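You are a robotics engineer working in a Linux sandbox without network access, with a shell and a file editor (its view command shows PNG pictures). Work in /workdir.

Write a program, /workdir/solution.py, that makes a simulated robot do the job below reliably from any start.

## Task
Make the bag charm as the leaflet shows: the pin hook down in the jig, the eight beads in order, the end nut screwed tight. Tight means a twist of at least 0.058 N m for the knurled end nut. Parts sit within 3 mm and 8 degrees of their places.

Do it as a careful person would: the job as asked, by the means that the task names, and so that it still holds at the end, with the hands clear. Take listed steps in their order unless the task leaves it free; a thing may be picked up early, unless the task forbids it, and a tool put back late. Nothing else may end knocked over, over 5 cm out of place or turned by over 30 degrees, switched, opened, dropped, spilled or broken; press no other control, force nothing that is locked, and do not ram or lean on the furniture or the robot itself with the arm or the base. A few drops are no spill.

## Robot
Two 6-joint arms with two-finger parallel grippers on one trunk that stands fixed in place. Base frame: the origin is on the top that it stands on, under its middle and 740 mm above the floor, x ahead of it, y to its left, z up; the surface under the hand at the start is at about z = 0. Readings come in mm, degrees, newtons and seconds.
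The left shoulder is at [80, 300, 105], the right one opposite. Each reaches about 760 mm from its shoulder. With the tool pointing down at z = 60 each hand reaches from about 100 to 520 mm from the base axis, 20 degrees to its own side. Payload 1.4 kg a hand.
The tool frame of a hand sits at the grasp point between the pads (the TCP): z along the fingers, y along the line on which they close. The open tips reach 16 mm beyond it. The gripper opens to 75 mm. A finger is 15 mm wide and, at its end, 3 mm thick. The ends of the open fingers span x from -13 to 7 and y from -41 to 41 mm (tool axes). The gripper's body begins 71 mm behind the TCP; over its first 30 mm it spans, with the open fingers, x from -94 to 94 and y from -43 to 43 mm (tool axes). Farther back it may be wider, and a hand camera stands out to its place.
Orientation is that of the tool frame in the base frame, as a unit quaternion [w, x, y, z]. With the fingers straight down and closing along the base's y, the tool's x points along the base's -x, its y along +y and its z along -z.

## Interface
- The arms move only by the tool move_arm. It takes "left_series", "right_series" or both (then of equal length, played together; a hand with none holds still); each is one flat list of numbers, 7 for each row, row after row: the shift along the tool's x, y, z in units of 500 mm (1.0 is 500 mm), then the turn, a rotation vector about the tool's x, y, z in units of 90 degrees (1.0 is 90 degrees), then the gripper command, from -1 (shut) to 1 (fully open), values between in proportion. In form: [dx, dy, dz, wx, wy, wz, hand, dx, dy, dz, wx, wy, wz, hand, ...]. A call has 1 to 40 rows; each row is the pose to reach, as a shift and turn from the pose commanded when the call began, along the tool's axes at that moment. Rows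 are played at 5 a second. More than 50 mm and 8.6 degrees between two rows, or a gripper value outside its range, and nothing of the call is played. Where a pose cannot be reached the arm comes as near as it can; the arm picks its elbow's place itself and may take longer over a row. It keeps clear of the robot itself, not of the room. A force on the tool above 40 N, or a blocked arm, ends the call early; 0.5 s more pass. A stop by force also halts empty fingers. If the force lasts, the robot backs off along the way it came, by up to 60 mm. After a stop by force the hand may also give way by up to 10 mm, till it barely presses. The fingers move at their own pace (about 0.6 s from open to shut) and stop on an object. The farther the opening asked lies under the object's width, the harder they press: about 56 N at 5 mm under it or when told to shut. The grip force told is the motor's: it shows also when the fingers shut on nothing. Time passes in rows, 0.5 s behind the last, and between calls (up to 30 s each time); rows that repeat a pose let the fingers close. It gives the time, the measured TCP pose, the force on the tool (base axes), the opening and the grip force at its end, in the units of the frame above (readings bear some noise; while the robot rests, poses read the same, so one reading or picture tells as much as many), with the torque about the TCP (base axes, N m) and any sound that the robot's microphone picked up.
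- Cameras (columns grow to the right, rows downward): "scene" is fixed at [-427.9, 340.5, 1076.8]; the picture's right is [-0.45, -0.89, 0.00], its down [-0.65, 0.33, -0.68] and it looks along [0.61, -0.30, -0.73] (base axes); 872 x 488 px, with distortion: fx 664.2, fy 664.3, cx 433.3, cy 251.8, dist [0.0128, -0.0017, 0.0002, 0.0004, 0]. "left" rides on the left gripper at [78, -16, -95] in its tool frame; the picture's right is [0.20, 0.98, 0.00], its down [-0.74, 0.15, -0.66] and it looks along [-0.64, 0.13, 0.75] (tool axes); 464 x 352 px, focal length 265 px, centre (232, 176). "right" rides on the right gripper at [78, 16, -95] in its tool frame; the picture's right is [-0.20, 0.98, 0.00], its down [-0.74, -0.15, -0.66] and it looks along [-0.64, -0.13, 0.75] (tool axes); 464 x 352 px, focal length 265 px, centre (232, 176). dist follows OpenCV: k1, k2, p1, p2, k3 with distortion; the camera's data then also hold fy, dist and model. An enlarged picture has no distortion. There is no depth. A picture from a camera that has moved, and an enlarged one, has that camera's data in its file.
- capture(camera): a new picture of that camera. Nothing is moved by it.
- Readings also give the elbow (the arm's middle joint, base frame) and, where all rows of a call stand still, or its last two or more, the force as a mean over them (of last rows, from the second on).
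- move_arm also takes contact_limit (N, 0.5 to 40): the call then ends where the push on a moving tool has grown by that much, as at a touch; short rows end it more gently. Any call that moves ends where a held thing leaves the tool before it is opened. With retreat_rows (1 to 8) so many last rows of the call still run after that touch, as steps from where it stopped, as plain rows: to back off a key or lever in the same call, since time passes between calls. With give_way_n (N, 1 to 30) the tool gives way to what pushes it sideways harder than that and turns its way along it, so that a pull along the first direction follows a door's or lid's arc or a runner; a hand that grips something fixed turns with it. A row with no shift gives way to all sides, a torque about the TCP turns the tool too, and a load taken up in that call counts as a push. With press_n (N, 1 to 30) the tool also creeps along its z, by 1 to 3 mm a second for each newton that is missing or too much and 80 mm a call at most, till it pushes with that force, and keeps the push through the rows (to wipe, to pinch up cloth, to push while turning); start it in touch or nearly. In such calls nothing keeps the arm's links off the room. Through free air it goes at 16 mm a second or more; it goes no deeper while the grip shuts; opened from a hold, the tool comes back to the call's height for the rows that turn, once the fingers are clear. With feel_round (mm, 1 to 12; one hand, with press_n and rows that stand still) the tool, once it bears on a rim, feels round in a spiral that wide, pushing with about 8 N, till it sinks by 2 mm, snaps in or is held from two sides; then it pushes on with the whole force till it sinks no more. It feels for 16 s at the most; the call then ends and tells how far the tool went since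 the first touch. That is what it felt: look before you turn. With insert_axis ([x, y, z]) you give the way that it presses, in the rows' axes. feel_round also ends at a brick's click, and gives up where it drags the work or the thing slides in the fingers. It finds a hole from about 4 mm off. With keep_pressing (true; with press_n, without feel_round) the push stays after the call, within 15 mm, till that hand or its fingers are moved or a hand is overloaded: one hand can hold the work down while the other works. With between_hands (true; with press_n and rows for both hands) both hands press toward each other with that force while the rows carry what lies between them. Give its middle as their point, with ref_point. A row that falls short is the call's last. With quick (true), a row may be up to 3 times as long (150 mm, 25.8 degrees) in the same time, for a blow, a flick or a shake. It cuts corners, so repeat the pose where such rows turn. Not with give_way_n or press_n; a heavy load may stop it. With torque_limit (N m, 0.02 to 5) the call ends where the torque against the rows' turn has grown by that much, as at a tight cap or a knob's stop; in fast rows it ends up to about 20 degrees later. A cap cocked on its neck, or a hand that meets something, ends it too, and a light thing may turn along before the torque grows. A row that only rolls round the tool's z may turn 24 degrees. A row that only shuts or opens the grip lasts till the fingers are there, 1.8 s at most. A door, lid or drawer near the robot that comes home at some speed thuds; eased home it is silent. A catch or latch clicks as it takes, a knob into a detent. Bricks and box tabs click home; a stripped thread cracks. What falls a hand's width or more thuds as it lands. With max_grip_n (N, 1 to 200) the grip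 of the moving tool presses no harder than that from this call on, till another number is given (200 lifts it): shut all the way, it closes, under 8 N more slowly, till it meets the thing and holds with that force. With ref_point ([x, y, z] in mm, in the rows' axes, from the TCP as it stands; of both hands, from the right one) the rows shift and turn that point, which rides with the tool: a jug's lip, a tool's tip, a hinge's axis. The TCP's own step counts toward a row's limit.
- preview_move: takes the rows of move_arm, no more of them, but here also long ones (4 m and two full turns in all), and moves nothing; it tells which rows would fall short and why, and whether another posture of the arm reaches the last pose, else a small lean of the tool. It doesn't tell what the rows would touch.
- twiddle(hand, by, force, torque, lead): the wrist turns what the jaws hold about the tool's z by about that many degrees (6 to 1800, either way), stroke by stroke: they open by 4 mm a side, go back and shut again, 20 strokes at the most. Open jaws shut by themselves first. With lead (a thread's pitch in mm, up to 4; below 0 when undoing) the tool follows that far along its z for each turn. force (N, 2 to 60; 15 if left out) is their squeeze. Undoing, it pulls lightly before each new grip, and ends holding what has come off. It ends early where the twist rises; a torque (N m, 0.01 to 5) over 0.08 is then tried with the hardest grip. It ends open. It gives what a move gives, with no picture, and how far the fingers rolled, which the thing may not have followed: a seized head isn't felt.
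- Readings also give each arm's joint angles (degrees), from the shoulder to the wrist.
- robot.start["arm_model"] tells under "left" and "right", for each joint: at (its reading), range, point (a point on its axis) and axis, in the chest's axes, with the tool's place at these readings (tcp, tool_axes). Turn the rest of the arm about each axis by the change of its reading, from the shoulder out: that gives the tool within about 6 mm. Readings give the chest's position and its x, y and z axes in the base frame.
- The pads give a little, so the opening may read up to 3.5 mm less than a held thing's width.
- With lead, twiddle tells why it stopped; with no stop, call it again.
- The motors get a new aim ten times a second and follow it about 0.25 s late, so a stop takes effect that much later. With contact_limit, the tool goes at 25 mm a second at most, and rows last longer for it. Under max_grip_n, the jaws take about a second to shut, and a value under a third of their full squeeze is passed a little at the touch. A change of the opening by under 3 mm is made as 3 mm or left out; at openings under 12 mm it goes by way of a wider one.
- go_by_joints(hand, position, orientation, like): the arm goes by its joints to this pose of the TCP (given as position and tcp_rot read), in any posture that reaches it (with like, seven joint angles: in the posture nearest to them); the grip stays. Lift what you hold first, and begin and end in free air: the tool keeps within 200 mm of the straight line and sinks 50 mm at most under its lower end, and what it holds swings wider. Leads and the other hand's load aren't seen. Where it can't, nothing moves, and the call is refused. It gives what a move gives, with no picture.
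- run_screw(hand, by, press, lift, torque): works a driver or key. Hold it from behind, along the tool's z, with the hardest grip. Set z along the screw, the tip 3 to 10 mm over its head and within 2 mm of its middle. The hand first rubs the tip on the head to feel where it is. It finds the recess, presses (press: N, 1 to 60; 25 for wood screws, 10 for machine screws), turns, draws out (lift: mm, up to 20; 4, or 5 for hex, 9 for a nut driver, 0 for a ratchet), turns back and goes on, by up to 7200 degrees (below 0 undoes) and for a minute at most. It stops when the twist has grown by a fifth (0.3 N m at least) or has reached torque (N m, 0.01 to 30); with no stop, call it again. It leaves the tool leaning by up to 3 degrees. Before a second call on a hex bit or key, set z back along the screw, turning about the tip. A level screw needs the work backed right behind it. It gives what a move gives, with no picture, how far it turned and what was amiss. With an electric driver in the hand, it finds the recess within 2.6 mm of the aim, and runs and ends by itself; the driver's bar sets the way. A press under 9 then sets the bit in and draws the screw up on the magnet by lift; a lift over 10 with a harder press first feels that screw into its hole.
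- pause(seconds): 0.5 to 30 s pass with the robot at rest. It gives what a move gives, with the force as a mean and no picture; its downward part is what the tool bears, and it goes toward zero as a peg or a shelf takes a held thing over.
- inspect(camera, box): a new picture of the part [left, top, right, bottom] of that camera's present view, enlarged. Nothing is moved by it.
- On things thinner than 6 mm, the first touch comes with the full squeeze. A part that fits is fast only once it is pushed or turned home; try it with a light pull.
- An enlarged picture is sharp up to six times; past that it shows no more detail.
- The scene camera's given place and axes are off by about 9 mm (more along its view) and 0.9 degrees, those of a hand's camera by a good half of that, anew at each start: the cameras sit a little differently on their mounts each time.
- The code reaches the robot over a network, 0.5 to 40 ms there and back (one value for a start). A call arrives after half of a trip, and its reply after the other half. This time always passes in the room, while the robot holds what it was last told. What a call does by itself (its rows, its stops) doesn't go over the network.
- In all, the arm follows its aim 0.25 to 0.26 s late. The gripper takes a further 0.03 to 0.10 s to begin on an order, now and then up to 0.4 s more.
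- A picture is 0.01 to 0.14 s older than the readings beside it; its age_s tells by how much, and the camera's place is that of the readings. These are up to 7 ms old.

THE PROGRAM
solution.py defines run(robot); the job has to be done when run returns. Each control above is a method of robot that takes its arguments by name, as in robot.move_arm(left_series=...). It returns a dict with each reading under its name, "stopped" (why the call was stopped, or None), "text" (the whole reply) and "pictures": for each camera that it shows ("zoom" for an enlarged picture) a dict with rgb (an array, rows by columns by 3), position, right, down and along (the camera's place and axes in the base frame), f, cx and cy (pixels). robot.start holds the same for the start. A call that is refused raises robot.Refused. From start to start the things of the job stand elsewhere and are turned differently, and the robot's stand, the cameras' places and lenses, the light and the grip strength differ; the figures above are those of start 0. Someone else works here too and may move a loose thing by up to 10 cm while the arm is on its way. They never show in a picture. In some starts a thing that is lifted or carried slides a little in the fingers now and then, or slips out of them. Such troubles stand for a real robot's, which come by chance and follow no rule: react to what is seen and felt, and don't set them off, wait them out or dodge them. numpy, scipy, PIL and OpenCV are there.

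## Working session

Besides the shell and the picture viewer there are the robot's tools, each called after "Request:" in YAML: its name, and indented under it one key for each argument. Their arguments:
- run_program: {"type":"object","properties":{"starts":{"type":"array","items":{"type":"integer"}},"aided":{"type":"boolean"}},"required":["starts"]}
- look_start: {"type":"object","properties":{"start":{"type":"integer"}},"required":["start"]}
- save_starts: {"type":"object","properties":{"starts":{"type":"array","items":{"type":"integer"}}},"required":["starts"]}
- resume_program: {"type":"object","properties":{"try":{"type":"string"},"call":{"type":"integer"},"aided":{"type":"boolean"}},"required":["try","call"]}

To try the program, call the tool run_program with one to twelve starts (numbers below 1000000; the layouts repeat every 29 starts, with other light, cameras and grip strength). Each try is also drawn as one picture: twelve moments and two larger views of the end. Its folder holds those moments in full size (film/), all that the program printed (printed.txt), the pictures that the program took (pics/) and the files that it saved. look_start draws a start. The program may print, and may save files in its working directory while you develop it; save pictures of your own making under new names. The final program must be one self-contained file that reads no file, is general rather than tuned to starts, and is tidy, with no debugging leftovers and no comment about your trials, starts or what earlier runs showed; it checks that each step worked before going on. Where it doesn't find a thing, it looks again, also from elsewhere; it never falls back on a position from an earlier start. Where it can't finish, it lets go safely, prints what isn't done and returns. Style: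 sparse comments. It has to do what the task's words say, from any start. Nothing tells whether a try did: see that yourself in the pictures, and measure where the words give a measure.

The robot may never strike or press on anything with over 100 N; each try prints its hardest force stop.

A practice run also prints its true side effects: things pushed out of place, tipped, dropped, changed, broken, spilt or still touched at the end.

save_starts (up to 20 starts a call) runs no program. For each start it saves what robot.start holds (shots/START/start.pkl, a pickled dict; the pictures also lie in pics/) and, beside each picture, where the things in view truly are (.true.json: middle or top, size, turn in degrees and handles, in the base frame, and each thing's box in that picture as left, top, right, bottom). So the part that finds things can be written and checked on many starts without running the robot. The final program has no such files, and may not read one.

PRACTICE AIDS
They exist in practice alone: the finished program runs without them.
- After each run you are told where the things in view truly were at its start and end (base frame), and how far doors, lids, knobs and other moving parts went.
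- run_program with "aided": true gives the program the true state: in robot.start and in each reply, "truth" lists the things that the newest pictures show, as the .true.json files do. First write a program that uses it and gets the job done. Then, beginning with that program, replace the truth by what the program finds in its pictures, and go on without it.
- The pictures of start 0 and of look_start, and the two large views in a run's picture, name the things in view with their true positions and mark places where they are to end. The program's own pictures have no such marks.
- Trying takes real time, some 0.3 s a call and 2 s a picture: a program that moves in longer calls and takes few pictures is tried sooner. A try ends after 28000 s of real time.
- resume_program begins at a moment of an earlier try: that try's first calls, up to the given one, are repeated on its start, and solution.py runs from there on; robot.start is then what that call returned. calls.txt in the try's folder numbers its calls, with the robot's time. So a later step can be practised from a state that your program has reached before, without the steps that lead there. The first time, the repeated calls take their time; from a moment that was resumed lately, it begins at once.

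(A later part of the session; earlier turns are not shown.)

```bash
cd /workdir
cat src/shapes.py src/find.py
```

```text
# ------------------------------------------------- shapes and their fitting

HOLE = 3.1


def ring(radius, z, count=72):
    a = np.arange(count) * 2 * np.pi / count
    return np.c_[radius * np.cos(a), radius * np.sin(a), np.full(count, z)]


def rectangle(half_x, half_y, z, x=0.0):
    return np.array([(x + s * half_x, t * half_y, z) for s, t in ((-1, -1), (1, -1), (1, 1), (-1, 1))], float)


def trace(corners, gap, closed=True):
    """Evenly spaced points and directions along a line through corners."""
    corners = np.r_[corners, corners[:1]] if closed else np.asarray(corners, float)
    steps = np.diff(corners, axis=0)
    length = np.r_[0, np.cumsum(norm(steps))]
    count = max(2, int(length[-1] / gap))
    at = (np.arange(count) + 0.5) / count * length[-1]
    i = np.searchsorted(length, at) - 1
    return corners[i] + unit(steps[i]) * (at - length[i])[:, None], unit(steps[i])


def outline(points, eye):
    """The corners of a convex body's outline as seen from the eye."""
    v = (points - eye) @ axes_along(unit(points.mean(0) - eye))
    hull = cv2.convexHull((1e3 * v[:, :2] / v[:, 2:]).astype(np.float32), returnPoints=False)
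    return points[hull.ravel()]


class Solid:
    """A convex body with lines on its faces, given as (corners, normal of the face; None on a round side)."""

    def __init__(self, points, lines, gap):
        self.points, self.gap = points, gap
        self.lines = [(*trace(corners, gap), normal) for corners, normal in lines]

    def edges(self, eye):
        parts = [trace(outline(self.points, eye), self.gap)]
        for points, directions, normal in self.lines:
            facing = np.sum(unit(eye - points) * (unit(points * [1, 1, 0]) if normal is None else normal), -1) > 0.15
            parts.append((points[facing], directions[facing]))
        return [np.concatenate(part) for part in zip(*parts)]


class Wire:
    """A round wire along corners, with a radius at each."""

    def __init__(self, corners, radii, gap):
        self.points, self.directions = trace(corners, gap, closed=False)
        length = np.r_[0, np.cumsum(norm(np.diff(corners, axis=0)))]
        at = (np.arange(len(self.points)) + 0.5) / len(self.points) * length[-1]
        self.radii = np.interp(at, length, np.broadcast_to(radii, len(length)))[:, None]

    def edges(self, eye):
        aside = unit(np.cross(self.directions, eye - self.points)) * self.radii
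        return np.r_[self.points + aside, self.points - aside], np.r_[self.directions, self.directions]


class Group:
    def __init__(self, *shapes):
        self.shapes = shapes

    def edges(self, eye):
        return [np.concatenate(part) for part in zip(*(shape.edges(eye) for shape in self.shapes))]


class Raised:
    def __init__(self, shape, by):
        self.shape, self.by = shape, by * UP

    def edges(self, eye):
        points, directions = self.shape.edges(eye - self.by)
        return points + self.by, directions


def turned_part(profile, holes=(-1, 1)):
    """A body of revolution from its upper half's (radius, height) pairs, ending at the flat's rim."""
    flat, top = profile[-1]
    points = np.concatenate([ring(r, s * z) for r, z in profile for s in (-1, 1)])
    lines = [(ring(flat, s * top), s * UP) for s in (-1, 1)] + [(ring(HOLE, s * top), s * UP) for s in holes]
    if len(profile) == 2:
        lines += [(ring(profile[0][0], s * profile[0][1]), None) for s in (-1, 1)]
    return Solid(points, lines, 0.9)


def ball(radius, flat, half_height):
    angles = np.linspace(0, np.arccos(flat / radius), 12)
    return turned_part([(radius * np.cos(a), half_height * np.sin(a) / np.sin(angles[-1])) for a in angles])


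def barrel(radius, flat, half_height):
    return turned_part([(radius - (radius - flat) * s * s, s * half_height) for s in np.linspace(0, 1, 8)])


def cube(half, chamfer):
    faces = [spin(0, k * np.pi / 2) for k in range(4)] + [spin(1, s * np.pi / 2) for s in (-1, 1)]
    lines = [(rectangle(half - chamfer, half - chamfer, half) @ R.T, R @ UP) for R in faces]
    return Solid(np.concatenate([corners for corners, _ in lines]), lines, 0.9)


def block(half_x, half_y, height, gap, marks=()):
    top = rectangle(half_x, half_y, height)
    return Solid(np.r_[top, top * [1, 1, 0]], [(corners, UP) for corners in (top, *marks)], gap)


class Kind:
    def __init__(self, name, shape, width, height, count):
        self.name, self.shape, self.count = name, shape, count
        self.width, self.height = width, height
        self.square = name in ("purple", "green")


KINDS = {kind.name: kind for kind in (
    Kind("gold", turned_part([(9, 3.3), (7.85, 4.5)]), 18, 9, 2),
    Kind("teal", barrel(8.45, 6.5, 10), 17, 20, 2),
    Kind("white", ball(10, 5.5, 9), 20, 18, 2),
    Kind("orange", ball(12.4, 6.25, 11.55), 25, 23, 1),
    Kind("purple", cube(8.5, 1.0), 17, 17, 1),
    Kind("nut", turned_part([(7.55, 6.35), (6.35, 7.6)], holes=()), 15, 15, 1),
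    Kind("pink", ball(10, 5.5, 9), 20, 18, 1),
    Kind("green", cube(8.5, 1.0), 17, 17, 1),
    Kind("black", barrel(8.45, 6.5, 10), 17, 20, 1))}
ORDER = ["gold", "teal", "white", "orange", "white", "purple", "teal", "gold"]

BOARD_TOP, JIG_TOP, REST_TOP = 10.0, 33.5, 6.0
BOARD_HALF, JIG_HALF, REST_HALF = np.array([[85.0, 60.0], [39.9, 24.9], [65.0, 20.0]])
BOARD = block(*BOARD_HALF, BOARD_TOP, 5.0)
JIG = block(*JIG_HALF, JIG_TOP, 1.5, [rectangle(9.35, 3.0, JIG_TOP)])
REST = block(*REST_HALF, REST_TOP, 2.5)
LYING_FLAT = [8, 8, 0.01, 1e-4, 1e-4, 0.15]

# the pin's origin lies under its collar, its z runs to the tip and its x across the hook
COLLAR, PIN_TIP, HOOK_END, PIN_RESTING = 3.0, 146.5, -28.0, 21.5
LOOP = np.array([(1.2, 0, -1.5), (3.5, 0, -4.2), (7, 0, -14), (7, 0, -20.6), (4, 0, -25.1), (0, 0, -26.25)])
HOOK = Wire(np.r_[LOOP, LOOP[-2::-1] * [-1, 1, 1]], 1.8, 0.6)
DISC = Solid(np.r_[ring(6, 0), ring(6, COLLAR)], [(ring(6, 0), -UP), (ring(6, COLLAR), UP)], 0.6)
POINT = Solid(np.r_[ring(1.5, -10), ring(1.5, -2.5), ring(0.45, 0)], [], 0.25)


def rod(low, high, gap=1.2):
    return Wire(np.array([low, high])[:, None] * UP, 1.5, gap)


SHANK = Group(DISC, rod(COLLAR + 2, PIN_TIP - 10), Raised(POINT, PIN_TIP))
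PIN = Kind("pin", Group(HOOK, SHANK), 3, PIN_TIP, 1)
FINGER = np.array([(-0.2, -2, -0.9), (-11, -2, -0.9), (0.5, -2, -14), (-22.5, -2, -14), (0, -0.1, 0), (0, 1, 0),
                   (-0.1, 1.2, -0.9), (1, 2.8, -14), (-21, 2.8, -14), (-11, 1.2, -0.9)])


def behind_fingers(eye, points, pose, opening):
    """Which points the fingers or body of a hand at this pose hide from the eye."""
    p, R = pose
    eye, points = (eye - p) @ R, (points - p) @ R
    hidden = np.zeros(len(points), bool)
    for sign, out in itertools.product((-1, 1), (0.4, 2, 5, 9, 14, 20)):
        share = (sign * (opening / 2 + out) - eye[1]) / (points[:, 1] - eye[1] + 1e-9)
        x, _, z = (eye + share[:, None] * (points - eye)).T
        thick = np.interp(z, [-60, -8, 16], [30, 6, 3])
        hidden |= ((share > 0) & (share < 1) & (z < 17) & (z > -70) & (out < thick)
                   & (x < 7.5 - 0.06 * z) & (x > np.interp(z, [-60, -30, 17], [-70, -41, -5])))
    share = (-62 - eye[2]) / (points[:, 2] - eye[2] + 1e-9)
    x, y, _ = (eye + share[:, None] * (points - eye)).T
    return hidden | ((share > 0) & (share < 1) & (x < 14) & (x > -95) & (np.abs(y) < 50))


def seen_edges(view, shape, pose):
    """World points of a shape's visible edges, their picture positions and normals there."""
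    p, R = pose
    points, directions = shape.edges((view.eye - p) @ R)
    points, directions = p + points @ R.T, directions @ R.T
    uv = view.project(points)
    along = unit(view.project(points + 0.1 * directions) - uv)
    keep = view.inside(uv, 3) & ~view.covered(points)
    return points[keep], uv[keep], along[keep] @ [[0, 1], [-1, 0]], keep.mean()


def edge_field(view, shrink):
    """Edge direction as a doubled-angle vector of up to unit length, at a lower resolution."""
    if shrink not in view.fields:
        image = view.rgb.astype(np.float32)
        if shrink > 1:
            image = cv2.resize(image, None, fx=1 / shrink, fy=1 / shrink, interpolation=cv2.INTER_AREA)
        image = cv2.GaussianBlur(image, (0, 0), 0.8 if shrink > 1 else 1.1)
        light = image.mean(2, keepdims=True) + 30
        dx, dy = (cv2.Sobel(image, -1, *order) / (8 * light) for order in ((1, 0), (0, 1)))
        xx, yy, xy = (dx * dx).sum(2), (dy * dy).sum(2), (dx * dy).sum(2)
        view.fields[shrink] = np.stack([xx - yy, 2 * xy], -1) / (xx + yy + 0.035 ** 2)[..., None]
    return view.fields[shrink]


def doubled(normals):
    return np.c_[normals[:, 0] ** 2 - normals[:, 1] ** 2, 2 * normals[:, 0] * normals[:, 1]]


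def match(view, shape, poses, reach, grain=0.5, count=3):
    """The best of these poses, each slid across the view by up to reach; grain is mm a cell."""
    scale = view.f / view.depth(poses[0][0])
    shrink = max(1, int(round(grain * scale)))
    r = int(np.ceil(reach * scale / shrink))
    field = np.pad(edge_field(view, shrink), ((r, r + 1), (r, r + 1), (0, 0)))
    windows = np.lib.stride_tricks.sliding_window_view(field, (2 * r + 1, 2 * r + 1), (0, 1))
    found = []
    for p, R in poses:
        _, uv, normals, _ = seen_edges(view, shape, (p, R))
        if len(uv) < 12:
            continue
        column, row = (uv / shrink).astype(int).T
        scores = np.einsum("nc,ncij->ij", doubled(normals).astype(np.float32), windows[row, column]) / (len(uv) + 25)
        i, j = np.unravel_index(scores.argmax(), scores.shape)
        ray = view.ray(view.project(p) + shrink * np.array([j - r, i - r]))
        found.append((float(scores[i, j]), (view.eye + ray * norm(p - view.eye), R)))
    return sorted(found, key=lambda f: -f[0])[:count]


def edge_offsets(view, uv, normals, reach):
    """How far along each normal the likeliest edge lies, and how clear it is (0 to 1)."""
    if "smooth" not in view.fields:
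        view.fields["smooth"] = cv2.GaussianBlur(view.rgb.astype(np.float32), (0, 0), 0.7)
    step = max(0.5, reach / 12)
    steps = np.arange(-int(reach / step) - 2, int(reach / step) + 3) * step
    across = normals @ [[0, 1], [-1, 0]]
    at = uv[:, None, None] + steps[:, None, None] * normals[:, None, None] + np.array([[-1.5], [0], [1.5]]) * across[:, None, None]
    profile = sample(view.fields["smooth"], at).mean(2)
    slope = norm(profile[:, 2:] - profile[:, :-2]) / (2 * step) / (profile.mean((1, 2))[:, None] + 30)
    before, middle, after = slope[:, :-2], slope[:, 1:-1], slope[:, 2:]
    clear = middle ** 2 / (middle ** 2 + 0.03 ** 2) * ((middle >= before) & (middle > after))
    pick = (clear * middle ** 0.3 * np.exp(-(steps[2:-2] / reach) ** 2)).argmax(1)
    a, b, c = (v[np.arange(len(uv)), pick] for v in (before, middle, after))
    return steps[2:-2][pick] + step * np.clip(0.5 * (a - c) / (a - 2 * b + c - 1e-9), -0.5, 0.5), clear[np.arange(len(uv)), pick]


class Fit:
    """A shape's pose, fitted to the edges in some views.

    It is held to the prior pose by spread: shifts and turns along and about the given axes.
    """

    def __init__(self, views, shape, pose, spread, axes=np.eye(3), prior=None, reach=1.2):
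        self.p, self.R = pose
        prior = pose if prior is None else prior
        hold = np.kron(np.eye(2), axes.T) / np.asarray(spread, float)[:, None]
        for share in (1, 1, 0.6, 0.4, 0.25, 0.2, 0.2):
            rows, wants = [hold], [-hold @ np.r_[self.p - prior[0], rotvec(self.R @ prior[1].T)]]
            support, self.shown = [], 0.0
            for view in views:
                points, uv, normals, shown = seen_edges(view, shape, self.pose)
                if len(points) < 8:
                    continue
                scale = view.f / view.depth(points)
                span = max(2.0, reach * share * scale.mean())
                offset, clear = edge_offsets(view, uv, normals, span)
                push = normals @ view.axes[:, :2].T - np.sum(normals * (uv - view.centre), 1)[:, None] / view.f * view.axes[:, 2]
                weight = np.sqrt(clear / (1 + (offset / (0.35 * span)) ** 2)) / max(1.0, 0.12 * scale.mean())
                rows.append(np.c_[push, np.cross(points - self.p, push)] * (scale * weight)[:, None])
                wants.append(offset * weight)
                facing = np.sum(sample(edge_field(view, 1), uv + offset[:, None] * normals) * doubled(normals), 1)
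                support.append(np.maximum(facing, 0) * np.exp(-(offset / max(1.0, 0.2 * scale.mean())) ** 2))
                self.shown = max(self.shown, shown)
            rows = np.concatenate(rows)
            self.doubt = np.linalg.inv(rows.T @ rows)
            change = self.doubt @ (rows.T @ np.concatenate(wants))
            self.p, self.R = self.p + change[:3], turn(change[3:]) @ self.R
        support = np.concatenate(support + [np.zeros(10)])
        self.score, self.evidence = support.mean(), (support - 0.3).sum()

    @property
    def pose(self):
        return self.p, self.R


def search(view, shape, poses, reach, spread, axes=np.eye(3), grain=0.5, count=3, others=()):
    """The best fit that grows from the best matches; None if the shape is out of view."""
    fits = [Fit([view, *others], shape, pose, spread, axes, reach=2.4 * grain)
            for _, pose in match(view, shape, poses, reach, grain, count)]
    return max(fits, key=lambda fit: fit.evidence, default=None)


# ---------------------------------------------------------- finding things

def resting_poses(kind, p):
    if kind.square:
        return upright_poses(kind, p)
    slants = [(0, 0)] + [(tilt, yaw) for tilt, step in ((25, 60), (50, 36), (70, 30)) for yaw in range(0, 360, step)]
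    return [(p, spin(2, yaw * DEG) @ spin(1, tilt * DEG)) for tilt, yaw in slants + [(90, y) for y in range(0, 180, 15)]]


def lowest(kind, pose):
    return pose[0][2] + (kind.shape.points @ pose[1][2]).min()


def levelled(kind, R):
    """The axes, set exactly upright or lying where they nearly are."""
    z = R[:, 2]
    if kind.square:
        z = R[:, np.abs(R[2]).argmax()]
    flat = min((np.sign(z[2]) * UP, unit(z * [1, 1, 0])), key=lambda way: -way @ z)
    return turn(np.cross(z, flat)) @ R if flat @ z > np.cos(6 * DEG) else R


def settle(bench, view, kind, pose):
    """Slides a pose along the line of sight until the part rests on what lies under it."""
    p, R = pose[0], levelled(kind, pose[1])
    ray = unit(p - view.eye)
    options = {level: p + ray * (level - lowest(kind, (p, R))) / ray[2] for level in (0, REST_TOP, BOARD_TOP, JIG_TOP)}
    level = min(options, key=lambda z: norm(options[z] - p) + 40 * (bench.ground(options[z]) != z))
    return options[level], R


def has_colour(view, kind, pose):
    """Whether what shows inside the part's outline is coloured like it."""
    p, R = pose
    rim = trace(outline(p + kind.shape.points @ R.T, view.eye), 2.0)[0]
    points = np.concatenate([p + share * (rim - p) for share in (0.25, 0.5, 0.7, 0.85)])
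    points = points[view.inside(view.project(points)) & ~view.covered(points)]
    if len(points) < 10:
        return False
    colours = sample(view.colours(), view.project(points))
    if kind.name == "nut":
        return all(bead_coloured(colours, name).mean() < 0.25 for name in ("teal", "purple", "orange", "pink", "green", "gold"))
    if kind.name == "white":
        return (is_tint(colours, "grey", 0.25) & (colours[:, 0] > 0)).mean() > 0.35
    return bead_coloured(colours, kind.name).mean() > (0.1 if kind.name == "gold" else 0.25)


def is_shown(view, kind, fit):
    least = {"nut": 0.36, "white": 0.4, "gold": 0.33}.get(kind.name, 0.25)
    return fit is not None and fit.score > least and fit.shown > 0.5 and has_colour(view, kind, fit.pose)


def recognise(bench, view, kind, place, reach):
    """The pose of a resting part near a place, or None."""
    grain = max(0.5, 1.2 * view.depth(place) / view.f)
    poses = resting_poses(kind, place)
    matches = match(view, kind.shape, poses[:1], reach, grain) + match(view, kind.shape, poses[1:], reach, grain, 5)
    fits = [Fit([view], kind.shape, pose, [6, 6, 6, 0.25, 0.25, 0.25], reach=2.4 * grain) for _, pose in matches]
    fits = [fit for fit in fits if is_shown(view, kind, fit) and -12 < lowest(kind, fit.pose) - bench.ground(fit.p) < 14]
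    if not fits:
        return None
    return settle(bench, view, kind, max(fits, key=lambda fit: fit.evidence + 5 * (abs(fit.R[2, 2]) > 0.99)).pose)


def hole_contrast(view, part, direction):
    """How much the middle of a part's face differs from the rest of that face."""
    face, axes = part.p + direction * part.kind.height / 2, axes_along(direction)
    colours = view.colours()
    core, rest = (sample(colours, view.project(face + np.concatenate([ring(r, 0, 16) for r in radii]) @ axes.T))
                  for radii in ((0.6, 1.3, 2.0), (4.0, 5.0)))
    return float(np.percentile(norm(core - np.median(rest, 0)), 70) - np.median(norm(rest - np.median(rest, 0))))


def nearest_arm(bench, place):
    arms = [arm for arm in bench.arms.values() if not len(arm.load)]
    return min(arms, key=lambda arm: abs(norm(place[:2] - shoulder(arm.side)[:2]) - 300))


def find_hole(bench, part, view):
    """Turns the nut's or the cube's axes so that the hole opens at its lower end."""
    x, y, z = part.R.T
    faces = sorted([x, y, z, -x, -y, -z] if part.kind.square else [z, -z], key=lambda face: -face[2])
    for _ in range(4):
        for face in list(faces):
            centre = part.p + face * part.kind.height / 2
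            if (face @ unit(view.eye - centre) > 0.3 and bench.sight(view.eye, centre, [], [part], 3.0) > 0.15
                    and not view.covered(centre[None])[0]):
                holed = hole_contrast(view, part, face) > 0.2
                faces = [face] if holed else [f for f in faces if f @ face < 0.5 and (f @ face > -0.5 or not part.kind.square)]
                if all(abs(f @ faces[0]) > 0.5 for f in faces) and len(faces) < (3 if part.kind.square else 2):
                    across = min((x, y, z), key=lambda axis: abs(axis @ faces[0]))
                    part.R = np.c_[across, np.cross(-faces[0], across), -faces[0]]
                    return
        arm = nearest_arm(bench, part.p)
        open_faces = [f for f in faces if f[2] > -0.5]
        face = max(open_faces or faces, key=lambda f: bench.sight(part.p + 200 * unit(f + UP), part.p + 8 * f, [], [part], 3.0))
        bench.look(arm, part.p + 8 * face, lambda way: 2 * np.minimum(way @ face, 0.7), without=[part], skip=3.0)
        view = bench.close_up(arm, part.p, 22)
        fit = search(view, part.kind.shape, [part.pose], 8, [4, 4, 4, 0.03, 0.03, 0.03])
        if fit:
            view.slide(part.p - fit.p)
    raise Trouble(f"the hole of the {part.kind.name} part was not seen")


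def slanting(tried):
    """The merit of looking down at half a right angle, from another side than before."""
    return lambda way: -2 * np.abs(way[:, 2] - 0.7) - sum(np.maximum(way @ other - 0.6, 0) * 3 for other in tried)


def examine(bench, part):
    """Looks at a resting part from near and corrects its pose; tells whether it is there."""
    arm, tried = nearest_arm(bench, part.p), []
    for _ in range(2):
        bench.look(arm, part.p, slanting(tried), without=[part])
        view = bench.close_up(arm, part.p, 28)
        tried.append(unit(view.eye - part.p))
        pose = recognise(bench, view, part.kind, part.p, 12)
        if pose:
            part.p, part.R = pose
            if part.kind.square or part.kind.name == "nut":
                find_hole(bench, part, view)
            return True
    return False


def candidates(bench, kind, views, near):
    """Places where the views show something that may be this part and is not yet accounted for."""
    masks = [bench.hidden(view) for view in views]
    blobs = np.reshape([view.on_level(uv, 12) for view, mask in zip(views, masks)
                        for name, uv, _ in colour_blobs(view, mask) if name == kind.name], (-1, 3))
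    blobs = [np.median(blobs[members], 0) for members in clusters(blobs, 15, 6)] if len(blobs) else []
    spots = list(Mosaic(views, masks, 13).spots(120))
    x, y = grid([-64, -21, 21, 64], [-40, 0, 40])
    cells = [place for p, R in bench.boards for place in p + np.c_[x, y, 0 * x + 19] @ R.T]
    things, fresh = [part.p for part in bench.parts], []
    for place in blobs + spots + cells:
        above = place[None] * [1, 1, 0] + 20 * UP
        if (all(norm(place[:2] - p[:2]) > 15 for p in things) and min(norm(place - shoulder(side)) for side in SIDE) < 740
                and bench.distance(above, bench.parts + bench.boards)[0] > 2):
            things.append(place)
            fresh.append(place)
    if near is not None:
        fresh.sort(key=lambda place: norm(place[:2] - near[:2]) > 130)
    return fresh[:12] + [place for place in fresh[12:] if bench.ground(place) == BOARD_TOP or kind.name == "nut"][:30]


def hunt(bench, kind, views, near, moves):
    """Checks the candidates in close-ups, first from the scene camera, then from up to moves places of an arm."""
    places = candidates(bench, kind, views, near)
    for move in range(moves + 1):
        if not places:
            break
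        camera = nearest_arm(bench, places[0]) if move else bench.scene
        if move:
            try:
                bench.look(camera, places[0], slanting([]), (240, 300, 370), skip=15.0)
            except Trouble:
                places.pop(0)
                continue
        whole = bench.zoom(camera, (0, 0), 1)
        hidden, checked = bench.hidden(whole), [0]
        for number, place in enumerate(places):
            uv = whole.project(place)
            if whole.inside(uv, 25) and not hidden[int(uv[1]), int(uv[0])] and (not move or norm(place - whole.eye) < 400):
                checked.append(number)
                pose = recognise(bench, bench.close_up(camera, place, 40), kind, place, 24)
                if pose and all(norm(pose[0] - part.p) > 12 for part in bench.parts):
                    bench.parts.append(Part(kind, pose))
                    return bench.parts[-1]
        places = [place for number, place in enumerate(places) if not move or number not in checked]
    return None


def fresh_views(bench, near):
    """Yields ever wider sets of views: around the place where a thing was lost, then of the whole table."""
    if near is None:
        yield bench.views
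    else:
        arm, views = nearest_arm(bench, near), []
        for _ in range(3):
            bench.look(arm, near, slanting([unit(view.eye - near) for view in views]), (300, 370), skip=30.0)
            views.append(bench.capture(arm))
        yield views
    for poses in (OUTSKIRTS, SURVEY + OUTSKIRTS):
        views = list(look_round(bench, poses))
        yield views + scene_tiles(bench)


def find_part(bench, kind, near=None):
    for views in fresh_views(bench, near):
        part = hunt(bench, kind, views, near, 5)
        if part:
            return part
    raise Trouble(f"a {kind.name} part was not found")


def lay_pin(bench, view, pose):
    """The pose of a pin that shows like this and rests on its rest or on the ground."""
    p, R = pose
    uv = view.project(np.array([p, p + PIN_TIP * R[:, 2]]))
    ends = view.on_level(uv, PIN_RESTING)
    if bench.rest is None or to_fixture(ends.mean(0) * [1, 1, 0], bench.rest, REST_BOXES[:1]) > 0:
        ends = np.array([view.on_level(at, bench.ground(view.on_level(at, 10)) + r) for at, r in zip(uv, (6, 1.3))])
    return ends[0], turn(np.cross(R[:, 2], unit(ends[1] - ends[0]))) @ R


def lying_pin(middle, way, roll=0.0):
    return middle - 60 * way, np.c_[UP, np.cross(way, UP), way] @ spin(2, roll)


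def rolled(views, pose):
    """The fit of the hook at that turn about the pin's length at which it shows best."""
    p, R = pose
    fits = [Fit(views, HOOK, (p, R @ spin(2, roll * DEG)), [0.3] * 3 + [0.005, 0.005, 0.04], R, reach=0.8)
            for roll in range(-90, 90, 10)]
    return max(fits, key=lambda fit: fit.score)


def examine_pin(bench, middle, way):
    """Looks for the pin about a place, along a direction either way; notes its pose and tells whether it is there."""
    arm, tried = nearest_arm(bench, middle), []
    for _ in range(2):
        bench.look(arm, middle, lambda ways: slanting(tried)(ways) - np.abs(ways @ way), (300, 370), [bench.pin], 12.0)
        whole = bench.close_up(arm, middle, 120)
        tried.append(unit(whole.eye - middle))
        poses = [lying_pin(middle, spin(2, yaw * DEG) @ way * sense, roll)
                 for yaw in np.arange(-6, 7, 1.5) for sense in (-1, 1) for roll in (0, np.pi / 2)]
        fit = search(whole, PIN.shape, poses, 40, [6, 6, 6, 0.05, 0.05, 0.05], grain=0.7, count=5)
        if fit is None:
            continue
        p, R = lay_pin(bench, whole, fit.pose)
        bench.look(arm, p, lambda ways: slanting([])(ways) - 2 * np.abs(ways @ R[:, 2] + 0.4), without=[bench.pin], skip=12.0)
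        near = bench.close_up(arm, p, 36)
        fit = search(near, SHANK, [(p, R)], 12, [3, 3, 3, 0.003, 0.01, 0.01], R[:, [2, 0, 1]])
        hook = fit and rolled([near], fit.pose)
        if hook and min(hook.score, fit.score) > 0.25:
            bench.pin = Pin(lay_pin(bench, near, hook.pose))
            return True
    return False


def find_pin(bench):
    if bench.pin is not None and examine_pin(bench, bench.pin.at(60), unit(bench.pin.R[:, 2] * [1, 1, 0])):
        return
    if bench.rest is not None and examine_pin(bench, bench.rest[0] + PIN_RESTING * UP, bench.rest[1][:, 0]):
        return
    raise Trouble("the pin was not found")
```

```bash
cd /workdir && cat src/survey.py src/exp6.py; grep -n "^def \|^class \|    def " src/vision.py src/calib.py
```

```text
# -------------------------------------------------------------- the survey

# inward turn, radius, height, swing and tilt of the poses that each arm looks from
SURVEY = [(-25, 200, 190, 0, 12), (15, 200, 190, 0, 12), (55, 200, 190, 0, 12), (95, 200, 190, 10, 15),
          (85, 300, 160, -55, 15), (65, 340, 180, 45, 22), (50, 400, 200, -10, 28), (25, 300, 130, 55, 25),
          (5, 380, 170, -10, 20), (-5, 330, 130, 75, 10)]
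OUTSKIRTS = [(130, 200, 190, 0, 20), (100, 330, 190, 20, 25), (30, 470, 170, 0, 35), (0, 470, 170, 0, 35),
             (-30, 370, 190, 0, 25), (-70, 230, 190, 0, 15), (-120, 200, 190, 0, 15)]


def scene_tiles(bench):
    return [bench.zoom(bench.scene, uv, 2.7) for uv in itertools.product((145, 436, 727), (81, 244, 407))]


def look_round(bench, poses):
    """Yields the view from each of these poses of each arm."""
    for arm in bench.arms.values():
        for pose in poses:
            q = bench.polar_pose(arm, *pose)
            if q is not None:
                bench.travel(arm, q, grip=75)
                yield bench.capture(arm)
        bench.park(arm)


def gather_views(bench):
    """Wide views, close-ups of beads and fingertip sightings from all three cameras."""
    for arm in bench.arms.values():
        bench.park(arm)
    wide, close, tips = scene_tiles(bench), [], []
    for number, view in enumerate(look_round(bench, SURVEY)):
        arm = view.camera
        wide.append(view)
        spots = [uv for _, uv, _ in colour_blobs(view, bench.hidden(view))]
        close += [bench.zoom(arm, uv, 6) for uv in spots if norm(view.on_level(uv, 10) - view.eye) < 480]
        for sign in (-1, 1) if number % 3 == 1 else ():
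            p, R = arm.pose
            tips.append(fingertip(bench.close_up(arm, p + R @ [4, sign * 39, 12], 20), sign))
    return wide, close, [tip for tip in tips if tip]


def upright_poses(kind, p):
    return [(p, spin(2, yaw * DEG)) for yaw in (range(0, 90, 10) if kind.square else [0])]


def calibrate(bench, wide, close, tips):
    """Calibrates the arms and cameras on the beads, and gives those."""
    blobs = [(view, name, uv) for view in wide for name, uv, _ in colour_blobs(view, bench.hidden(view))]
    beads = calibrate_roughly(bench.cameras, blobs, tips)
    for reach in (6, 2):
        sightings = []
        for view in close + [view for view in wide if view.camera is bench.scene]:
            view.update()
            for kind, mark in beads:
                p = mark.state[:3]
                if view.inside(view.project(p), 12 * view.f / view.depth(p)):
                    fit = search(view, kind.shape, upright_poses(kind, p), reach, [6, 6, 6, 0.01, 0.01, 1], count=2)
                    if fit and fit.score > 0.38:
                        sightings.append(Sighting(view, mark, view.project(fit.p), 0.5))
            view.fields.clear()
        for kind, mark in beads:
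            mark.level, mark.doubt = rest_level(kind, mark.state[2] - 2), 0.5
        if len(sightings) < 12:
            raise Trouble("too few beads are in view to calibrate on")
        adjust(bench.cameras, sightings, tips)
    for view in wide + close:
        view.update()
    return [Part(kind, mark.pose) for kind, mark in beads if any(s.mark is mark for s in sightings)]


def fit_fixture(views, masks, shape, pose):
    def shows(view, mask):
        uv = view.project(pose[0] + 15 * UP)
        return view.inside(uv, 20) and not mask[int(uv[1]), int(uv[0])] and 50 < view.depth(pose[0]) < 2 * view.f

    views = [view for view, mask in zip(views, masks) if shows(view, mask)]
    return Fit(views, shape, Fit(views, shape, pose, LYING_FLAT, reach=7).pose, LYING_FLAT, reach=2.5)


def woodiness(mosaic):
    colours = mosaic.colours
    return np.clip(-4 * (colours[..., 1] + colours[..., 2]), 0, 1) * is_tint(colours, "wood", 0.3) * (colours[..., 0] > -0.2)


def clutter_map(bench, mosaic):
    """Distances to the large unknown things: where no view shows bare table."""
    flat = mosaic.places * [1, 1, 0]
    known = [to_fixture(flat, *fixture) for fixture in bench.fixtures()] + [to_feet(flat) - 10]
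    unknown = (mosaic.seen & ~mosaic.bare & (np.min(known, 0) > 8)).astype(np.uint8)
    large = cv2.morphologyEx(unknown, cv2.MORPH_OPEN, cv2.getStructuringElement(cv2.MORPH_ELLIPSE, (13, 13)))
    return np.maximum(cv2.distanceTransform(1 - large, cv2.DIST_L2, 5) * mosaic.CELL - 10, 0)


def find_fixtures(bench, views):
    """Finds the leaflet, the boards, the jig, the pin's rest and the clutter."""
    for _ in range(2):
        bench.leaflet = find_leaflet(views[:9] + views[9::2], bench.leaflet)[0]
    bench.leaflet_doubt = 15.0
    masks = [bench.hidden(view) for view in views]
    low, high = Mosaic(views, masks, 9), Mosaic(views, masks, JIG_TOP)

    def best(found, shape):
        fits = [fit_fixture(views, masks, shape, pose) for _, pose in found]
        return sorted([fit for fit in fits if fit.score > 0.2], key=lambda fit: -fit.score)

    jigs = best(high.rectangles(woodiness(high), JIG_HALF, 3), JIG)
    if not jigs:
        raise Trouble("the jig was not found")
    bench.jig = jigs[0].pose
    grey = is_tint(low.colours, "grey", 0.17) & (low.colours[..., 0] > 0)
    bench.boards = [fit.pose for fit in best(low.rectangles(grey, BOARD_HALF, 3), BOARD)[:2]]
    wood = woodiness(low) * (to_fixture(low.places, bench.jig, JIG_BOXES) > 12)
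    bench.rest = next((fit.pose for fit in best(low.rectangles(wood, REST_HALF, 2), REST)), None)
    bench.clutter = clutter_map(bench, low)
    for view in views:
        view.fields.clear()


def survey(bench):
    bench.leaflet = find_leaflet([bench.make_view(bench.scene, bench.robot.start["pictures"]["scene"])])[0]
    wide, close, tips = gather_views(bench)
    bench.parts = calibrate(bench, wide, close, tips)
    bench.views = wide
    find_fixtures(bench, wide)
trace_calls('hunt','examine','examine_pin','hole_contrast','plan','take','carry','measure','align','release','search' if 0 else 'refit','confirm','lower','beside_pin','spot_held')
def forces(b):
    return [(s,np.array(a.reading[s+'_force']),a.reading[s+'_opening']) for s,a in b.arms.items() if len(a.load)]
_go=Arm.go
def logged_go(self,p,R=None,**k):
    r=_go(self,p,R,**k); say('      go',self.side,p.round(1),'err',(self.pose[0]-p).round(1),'F',self.reading[self.side+'_force'],'open',self.opening); return r
Arm.go=logged_go
def run(robot):
    b=dev_bench(robot)
    try:
        survey(b)
        say('jig',b.jig[0],bearing(b.jig[1][:,0])/DEG,'rest',b.rest and b.rest[0],[(p.kind.name,p.p.round()) for p in b.parts])
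        for name in ORDER+['nut']:
            kind=KINDS[name]
            if sum(p.kind is kind for p in b.parts)<kind.count: hunt(b,kind,b.views,None,3)
        checkpoint(b,'survey')
        stand_pin(b); checkpoint(b,'pin')
        for n,name in enumerate(ORDER):
            thread(b,KINDS[name]); checkpoint(b,'bead%d'%n)
        for a in b.arms.values(): b.park(a)
        checkpoint(b,'beads')
    except Exception as e: say(traceback.format_exc()); print('FAILED',e)
    import resource; say('rss',resource.getrusage(0).ru_maxrss/1e3,'cpu',time.process_time())
    dump(b)
src/vision.py:11:def log_colours(rgb):
src/vision.py:17:def table_colour(rgb):
src/vision.py:28:def sample(image, uv):
src/vision.py:37:class FixedCamera:
src/vision.py:41:    def __init__(self, picture):
src/vision.py:45:    def picture_joints(self, picture):
src/vision.py:48:    def camera_pose(self, joints, errors=None):
src/vision.py:55:class View:
src/vision.py:58:    def __init__(self, camera, picture, table):
src/vision.py:67:    def update(self):
src/vision.py:71:    def slide(self, by):
src/vision.py:76:    def covered(self, points):
src/vision.py:83:    def colours(self, blur=0.7):
src/vision.py:86:    def depth(self, points):
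src/vision.py:89:    def project(self, points):
src/vision.py:93:    def inside(self, uv, border=0):
src/vision.py:96:    def ray(self, uv):
src/vision.py:100:    def on_level(self, uv, z):
src/vision.py:105:def is_tint(colours, name, within):
src/vision.py:109:def find_leaflet(views, around=None):
src/vision.py:127:    def scores(x, y, yaw):
src/vision.py:136:    def best(x, y, yaw, count):
src/vision.py:140:    def polish(guess):
src/vision.py:157:def paint_spheres(view, centres, radii):
src/vision.py:167:def paint_hull(view, points):
src/vision.py:175:def leaflet_points(foot, yaw, border=0.0):
src/vision.py:187:def bead_coloured(colours, name):
src/vision.py:192:def colour_blobs(view, hidden):
src/vision.py:213:class Mosaic:
src/vision.py:219:    def at(cls, image, points):
src/vision.py:223:    def __init__(self, views, masks, level):
src/vision.py:243:    def rectangles(self, likeness, half, count):
src/vision.py:262:    def spots(self, count):
src/calib.py:5:class Mark:
src/calib.py:8:    def __init__(self, place, yaw=0.0, level=None, doubt=6.0):
src/calib.py:13:    def pose(self):
src/calib.py:17:class Sighting:
src/calib.py:20:    def __init__(self, view, mark, uv, blur, point=(0, 0, 0), distance=None):
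src/calib.py:27:def damped(off):
src/calib.py:33:def adjust(cameras, sightings, tips=()):
src/calib.py:51:    def misfits(x):
src/calib.py:76:def clusters(places, radius, count):
src/calib.py:87:def rest_level(kind, z):
src/calib.py:92:def calibrate_roughly(cameras, blobs, tips):
src/calib.py:116:def fingertip(view, sign):
```

```bash
cd /workdir && sed -n 1,104p src/vision.py; sed -n 185,269p src/vision.py; cat build.sh tmp/resume.py tmp/lay.py tmp/t23.py
```

```text
# ---------------------------------------------------------------- pictures

# log(red / green) and log(blue / green), less those of the table top
TINTS = {"table": (0, 0), "grey": (-0.29, 0.26), "wood": (-0.12, -0.17), "gold": (-0.05, -0.5),
         "orange": (0.41, -0.33), "teal": (-1.1, 0.31), "purple": (0.14, 0.97), "pink": (0.1, 0.41),
         "green": (-0.79, -0.2)}


def log_colours(rgb):
    """Brightness and two colour ratios, as logarithms."""
    r, g, b = np.moveaxis(np.log(np.asarray(rgb, np.float32) + 4), -1, 0)
    return np.stack([(r + g + b) / 3, r - g, b - g], -1)


def table_colour(rgb):
    colours = log_colours(cv2.blur(rgb, (3, 3))[::2, ::2]).reshape(-1, 3)
    middle = np.array([4.55, 0.37, -0.35])
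    for spread in (0.2, 0.12, 0.08):
        near = (norm(colours[:, 1:] - middle[1:]) < spread) & (colours[:, 0] > 3.8)
        if near.mean() < 0.04:
            return None
        middle = np.median(colours[near], 0)
    return middle


def sample(image, uv):
    """Values at picture positions, where pixel centres lie at halves."""
    at = (np.reshape(uv, (-1, 2)) - 0.5).astype(np.float32)
    rows = -(-len(at) // 1000)
    padded = np.resize(at, (rows, 1000, 2))
    values = cv2.remap(image, padded, None, cv2.INTER_LINEAR, borderMode=cv2.BORDER_REPLICATE)
    return values.reshape(rows * 1000, -1)[:len(at)].reshape(np.shape(uv)[:-1] + image.shape[2:])


class FixedCamera:
    USUAL, SPREAD = np.zeros(6), np.r_[7.0, 7.0, 16.0, [0.8 * DEG] * 3]
    side, joints = "scene", np.zeros(6)

    def __init__(self, picture):
        self.errors = np.zeros(6)
        self.given = np.array(picture["position"]), picture_axes(picture)

    def picture_joints(self, picture):
        return self.joints

    def camera_pose(self, joints, errors=None):
        errors = self.errors if errors is None else errors
        batch = np.shape(joints)[:-1]
        return (np.broadcast_to(self.given[0] + self.given[1] @ errors[:3], batch + (3,)),
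                np.broadcast_to(self.given[1] @ turn(errors[3:]), batch + (3, 3)))


class View:
    """A picture, with the pose of its camera by the present calibration."""

    def __init__(self, camera, picture, table):
        self.camera, self.table = camera, table
        self.rgb = np.ascontiguousarray(picture["rgb"])
        self.f, self.centre = picture["f"], np.array([picture["cx"], picture["cy"]])
        self.size = np.array(self.rgb.shape[1::-1])
        self.joints = camera.picture_joints(picture)
        self.hands, self.fields = [], {}
        self.update()

    def update(self):
        self.eye, self.axes = self.camera.camera_pose(self.joints)
        self.tools = [(arm.pose_at(q), opening) for arm, q, opening in self.hands]

    def slide(self, by):
        self.eye = self.eye + by
        self.tools = [((p + by * (hand[0] is self.camera), R), opening)
                      for hand, ((p, R), opening) in zip(self.hands, self.tools)]

    def covered(self, points):
        hidden = np.zeros(len(points), bool)
        for pose, opening in self.tools:
            if norm(pose[0] - points[0]) < norm(self.eye - points[0]) + 50:
                hidden |= behind_fingers(self.eye, points, pose, opening)
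        return hidden

    def colours(self, blur=0.7):
        return log_colours(cv2.GaussianBlur(self.rgb.astype(np.float32), (0, 0), blur)) - self.table.astype(np.float32)

    def depth(self, points):
        return (points - self.eye) @ self.axes[:, 2]

    def project(self, points):
        v = (points - self.eye) @ self.axes
        return v[..., :2] / np.maximum(v[..., 2:], 1.0) * self.f + self.centre

    def inside(self, uv, border=0):
        return np.all((uv > border) & (uv < self.size - border), -1)

    def ray(self, uv):
        v = (np.asarray(uv) - self.centre) / self.f
        return unit(v @ self.axes[:, :2].T + self.axes[:, 2])

    def on_level(self, uv, z):
        ray = self.ray(uv)
        return self.eye + ray * ((z - self.eye[2]) / np.minimum(ray[..., 2], -1e-3))[..., None]




def bead_coloured(colours, name):
    tint, within, dimmest, brightest, _ = BLOBS[name]
    return is_tint(colours, tint, within) & (colours[..., 0] > dimmest) & (colours[..., 0] < brightest)


def colour_blobs(view, hidden):
    """Bead-sized round patches of each bead colour: kind and picture position."""
    colours = view.colours()
    found = []
    for kind, (*_, radius) in BLOBS.items():
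        mask = bead_coloured(colours, kind)
        for outline in cv2.findContours(mask.astype(np.uint8), cv2.RETR_EXTERNAL, cv2.CHAIN_APPROX_NONE)[0]:
            moments = cv2.moments(cv2.convexHull(outline))
            if moments["m00"] < 12 or cv2.contourArea(outline) < 0.6 * moments["m00"]:
                continue
            uv = np.array([moments["m10"], moments["m01"]]) / moments["m00"] + 0.5
            place, ray = view.on_level(uv, 10), view.ray(uv)
            expected = radius * view.f / view.depth(place) / np.sqrt(ray @ view.axes[:, 2])
            size = (np.sqrt(moments["m00"] / np.pi) + 0.5) / expected
            spread = np.linalg.eigvalsh([[moments["mu20"], moments["mu11"]], [moments["mu11"], moments["mu02"]]])
            if (ray[2] < -0.3 and 0.62 < size < 1.35 and spread[1] < 3.5 * spread[0]
                    and view.inside(uv, expected) and not hidden[int(uv[1]), int(uv[0])]):
                found.append((kind, uv, size))
    return found


class Mosaic:
    """The table from above at one level: the median of what the views show there."""

    CELL, CORNER, SHAPE = 2.5, np.array([-250, -700]), (420, 560)

    @classmethod
    def at(cls, image, points):
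        cell = np.clip(np.rint((points[..., :2] - cls.CORNER) / cls.CELL).astype(int), 0, np.array(cls.SHAPE) - 1)
        return image[cell[..., 0], cell[..., 1]]

    def __init__(self, views, masks, level):
        flat = np.dstack(np.indices(self.SHAPE)) * self.CELL + self.CORNER
        self.places = np.dstack([flat, np.full(self.SHAPE, level)]).astype(np.float32)
        layers = np.full(self.places.shape + (len(views),), 9999, np.int16)
        count, self.bare = np.zeros(self.SHAPE, int), np.zeros(self.SHAPE, bool)
        for number, (view, mask) in enumerate(zip(views, masks)):
            local = (self.places - view.eye.astype(np.float32)) @ view.axes.astype(np.float32)
            uv = local[..., :2] / np.maximum(local[..., 2:], 1) * np.float32(view.f) + view.centre.astype(np.float32)
            seen = view.inside(uv, 2) & (local[..., 2] > 50) & (view.eye[2] - level > 0.45 * norm(local))
            seen[seen] = ~mask[tuple(uv[seen].astype(int).T[::-1])]
            if seen.any():
                colours = sample(view.colours(), uv[seen])
                layers[seen, :, number] = 1000 * colours
                self.bare[seen] |= is_tint(colours, "table", 0.14) & (colours[:, 0] > -0.9)
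                count += seen
        layers.sort()
        middle = sum(np.take_along_axis(layers, np.maximum(count - k, 0)[..., None, None] // 2, -1)[..., 0] for k in (0, 1))
        self.seen = count > 0
        self.colours = np.where(self.seen[..., None], middle / 2000, 0).astype(np.float32)

    def rectangles(self, likeness, half, count):
        """The best places and yaws of rectangles filled with likeness and bare around, with scores."""
        span = int((norm(half) + 14) / self.CELL)
        offsets = np.stack(np.meshgrid(*[np.arange(-span, span + 1) * self.CELL] * 2, [0], indexing="ij"), -1)[:, :, 0]
        best, yaws = np.zeros((2,) + self.SHAPE)
        for yaw in np.arange(0, 180, 4) * DEG:
            beyond = (np.abs(offsets @ spin(2, yaw))[..., :2] - half).max(-1)
            inner, outer = beyond < 0, (beyond > 2) & (beyond < 14)
            score = cv2.filter2D(likeness.astype(np.float32), -1, inner / inner.sum() - outer / outer.sum())
            yaws[score > best] = yaw
            best = np.maximum(best, score)
        found = []
        for _ in range(count):
            at = np.unravel_index(best.argmax(), best.shape)
            yaw = yaws[at]
            found.append((best[at], (self.places[at] * [1.0, 1, 0], spin(2, yaw))))
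            best[to_box(self.places, self.places[at], yaw, np.r_[half, 1]) < half[1]] = -1
        return found

    def spots(self, count):
        """Places of bead-sized spots that differ from what lies around them, the plainest first."""
        around = cv2.medianBlur(np.clip(self.colours * 60 + 128, 0, 255).astype(np.uint8), 13) / 60 - 128 / 60
        odd = cv2.GaussianBlur(np.minimum(norm((self.colours - around) * [0.6, 1, 1]), 0.4), (0, 0), 1.3)
        odd = (odd - 0.8 * cv2.blur(odd, (13, 13))) * cv2.erode(self.seen.astype(np.uint8), np.ones((7, 7)))
        peaks = np.argwhere((odd == cv2.dilate(odd, np.ones((7, 7)))) & (odd > 0.03))
        peaks = peaks[np.argsort(-odd[tuple(peaks.T)])[:count]]
        return self.places[tuple(peaks.T)].astype(float)
#!/bin/bash
# build.sh out extra...
out=$1; shift
cat $(for m in kin world arm vision shapes calib scene survey find plan job; do [ -f src/$m.py ] && echo src/$m.py; done) "$@" > $out
# resume.py RUN POINT exp.py : builds solution.py that goes on from a checkpoint
import sys,pickle,glob,zlib,base64,subprocess
run,point,*exps=sys.argv[1:]
path=glob.glob('/workdir/runs/'+run.replace('_','_start'))[0]
D=pickle.load(open(path+'/log.pkl','rb')); S=D['state'] if point=='end' else [s for n,s in D['points'] if n==point][-1]
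for p in D['start']['pictures'].values(): p['rgb']=p['rgb'].shape
open('/workdir/tmp/state.py','w').write('RESUME = %r\nPOINT_NAME = %r\n'%(base64.b64encode(zlib.compress(pickle.dumps(dict(start=D['start'],state=S)))),point))
subprocess.run(['./build.sh','solution.py','src/dev.py','tmp/state.py']+exps,cwd='/workdir')
print(path.split('/')[-1],'call',S['call'])
from ds import *
JIGS={0:(233,-47,135),1:(180,-50),2:(280,50),3:(280,150),4:(280,150),5:(280,100),6:(280,-50),7:(280,-50),8:(180,-100),9:(180,0),10:(280,50),11:(350,-20,0),12:(180,50),13:(280,150),14:(230,0),15:(280,150),16:(180,-50),17:(280,50),18:(280,50),19:(280,100),20:(280,150),21:(280,50),22:(280,50),23:(280,-50),24:(305,-191,135),25:(280,150),26:(280,0),27:(280,0),28:(180,50)}
def allthings(s):
    T=[]
    for c in ('scene','left','right'):
        for t in json.load(open(f'/workdir/shots/{s}/pics/000_{c}.true.json'))['things']:
            if not any(u['name']==t['name'] and u['centre']==t['centre'] for u in T): T.append(t)
    return T
def layout(s):
    start=pickle.load(open(f'/workdir/shots/{s}/start.pkl','rb')); b=Bench(types.SimpleNamespace(start=start)); T=allthings(s)
    get=lambda n:[t for t in T if t['name']==n]
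    P=lambda t:(np.array(t['centre'])*[1,1,0],spin(2,t['yaw']*DEG))
    b.boards=[P(t) for t in get('bead board')]
    pin=get('charm pin')[0]; way=spin(2,(pin['yaw']-90)*DEG)@X
    b.pin=Pin((np.array(pin['centre'])*[1,1,0]+21.5*UP-59.35*way,np.c_[UP,np.cross(way,UP),way]))
    b.rest=(b.pin.at(63.5)*[1,1,0],spin(2,(pin['yaw']-90)*DEG))
    b.leaflet=find_leaflet([b.make_view(b.scene,start['pictures']['scene'])])[0]; b.leaflet_doubt=15
    if get('leaflet'):
        t=get('leaflet')[0]; R=spin(2,t['yaw']*DEG); b.leaflet=(np.array(t['centre'])*[1,1,0]-R@Y*67,t['yaw']*DEG)
    b.clutter=np.full(Mosaic.SHAPE,500.,np.float32)
    for k,c,tilt,yaw in truth(s): b.parts.append(Part(KINDS[k],(c,spin(2,yaw*DEG)@spin(1,tilt*DEG))))
    j=JIGS[s]+(90,); b.jig=(np.array([j[0],j[1],0.]),spin(2,j[2]*DEG))
    return b,T
from lay import *
def tell(g):
    if g is None: return 'NONE'
    p,R=g.tool(*g.part.pose); 
    z=g.p[2] if g.part.kind is not PIN else -g.p@g.R[:,2]
    return '%s t%.0f/%.0f z%.0f o%.0f'%(g.arm.side[0],np.degrees(np.arctan2(-R[2,0],-R[2,2])),np.degrees(np.arcsin(R[2,1])),z,g.opening-g.width)
for s in map(int,sys.argv[1:]):
    b,T=layout(s); t=time.time(); out=[]
    def do(part,goal):
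        g=plan(b,part,goal)
        if g is None:
            G=onto_table(b,part); g=plan(b,part,G,True); r=g and G(g)
            out.append('%s STAGE %s -> %s'%(part.kind.name,tell(g),r and (r[1][:,2],r[3])))
        else: r=goal(g); out.append('%s %s'%(part.kind.name[:2],tell(g))+' d%.0f'%(r[3][2]-seat))
    seat=33.5; do(b.pin,into_jig(b)); t1=time.time()-t
    b.pin=Pin((b.jig[0]+JIG_TOP*UP,b.jig[1])); top=COLLAR
    for n in ORDER+['nut']:
        k=KINDS[n]; c=[p for p in b.parts if p.kind is k and not p.placed]; part=c[0] if c else None
        seat=33.5+top+k.height/2
        if part: do(part,onto_pin(b,k,top+k.height/2+2))
        else: part=Part(k,(0,0)); b.parts.append(part)
        part.p,part.R,part.placed=b.pin.at(top+k.height/2),b.pin.R,True; top+=k.height
    print(s,'%.0f/%.0fs'%(t1,time.time()-t),' | '.join(out),flush=True)
```

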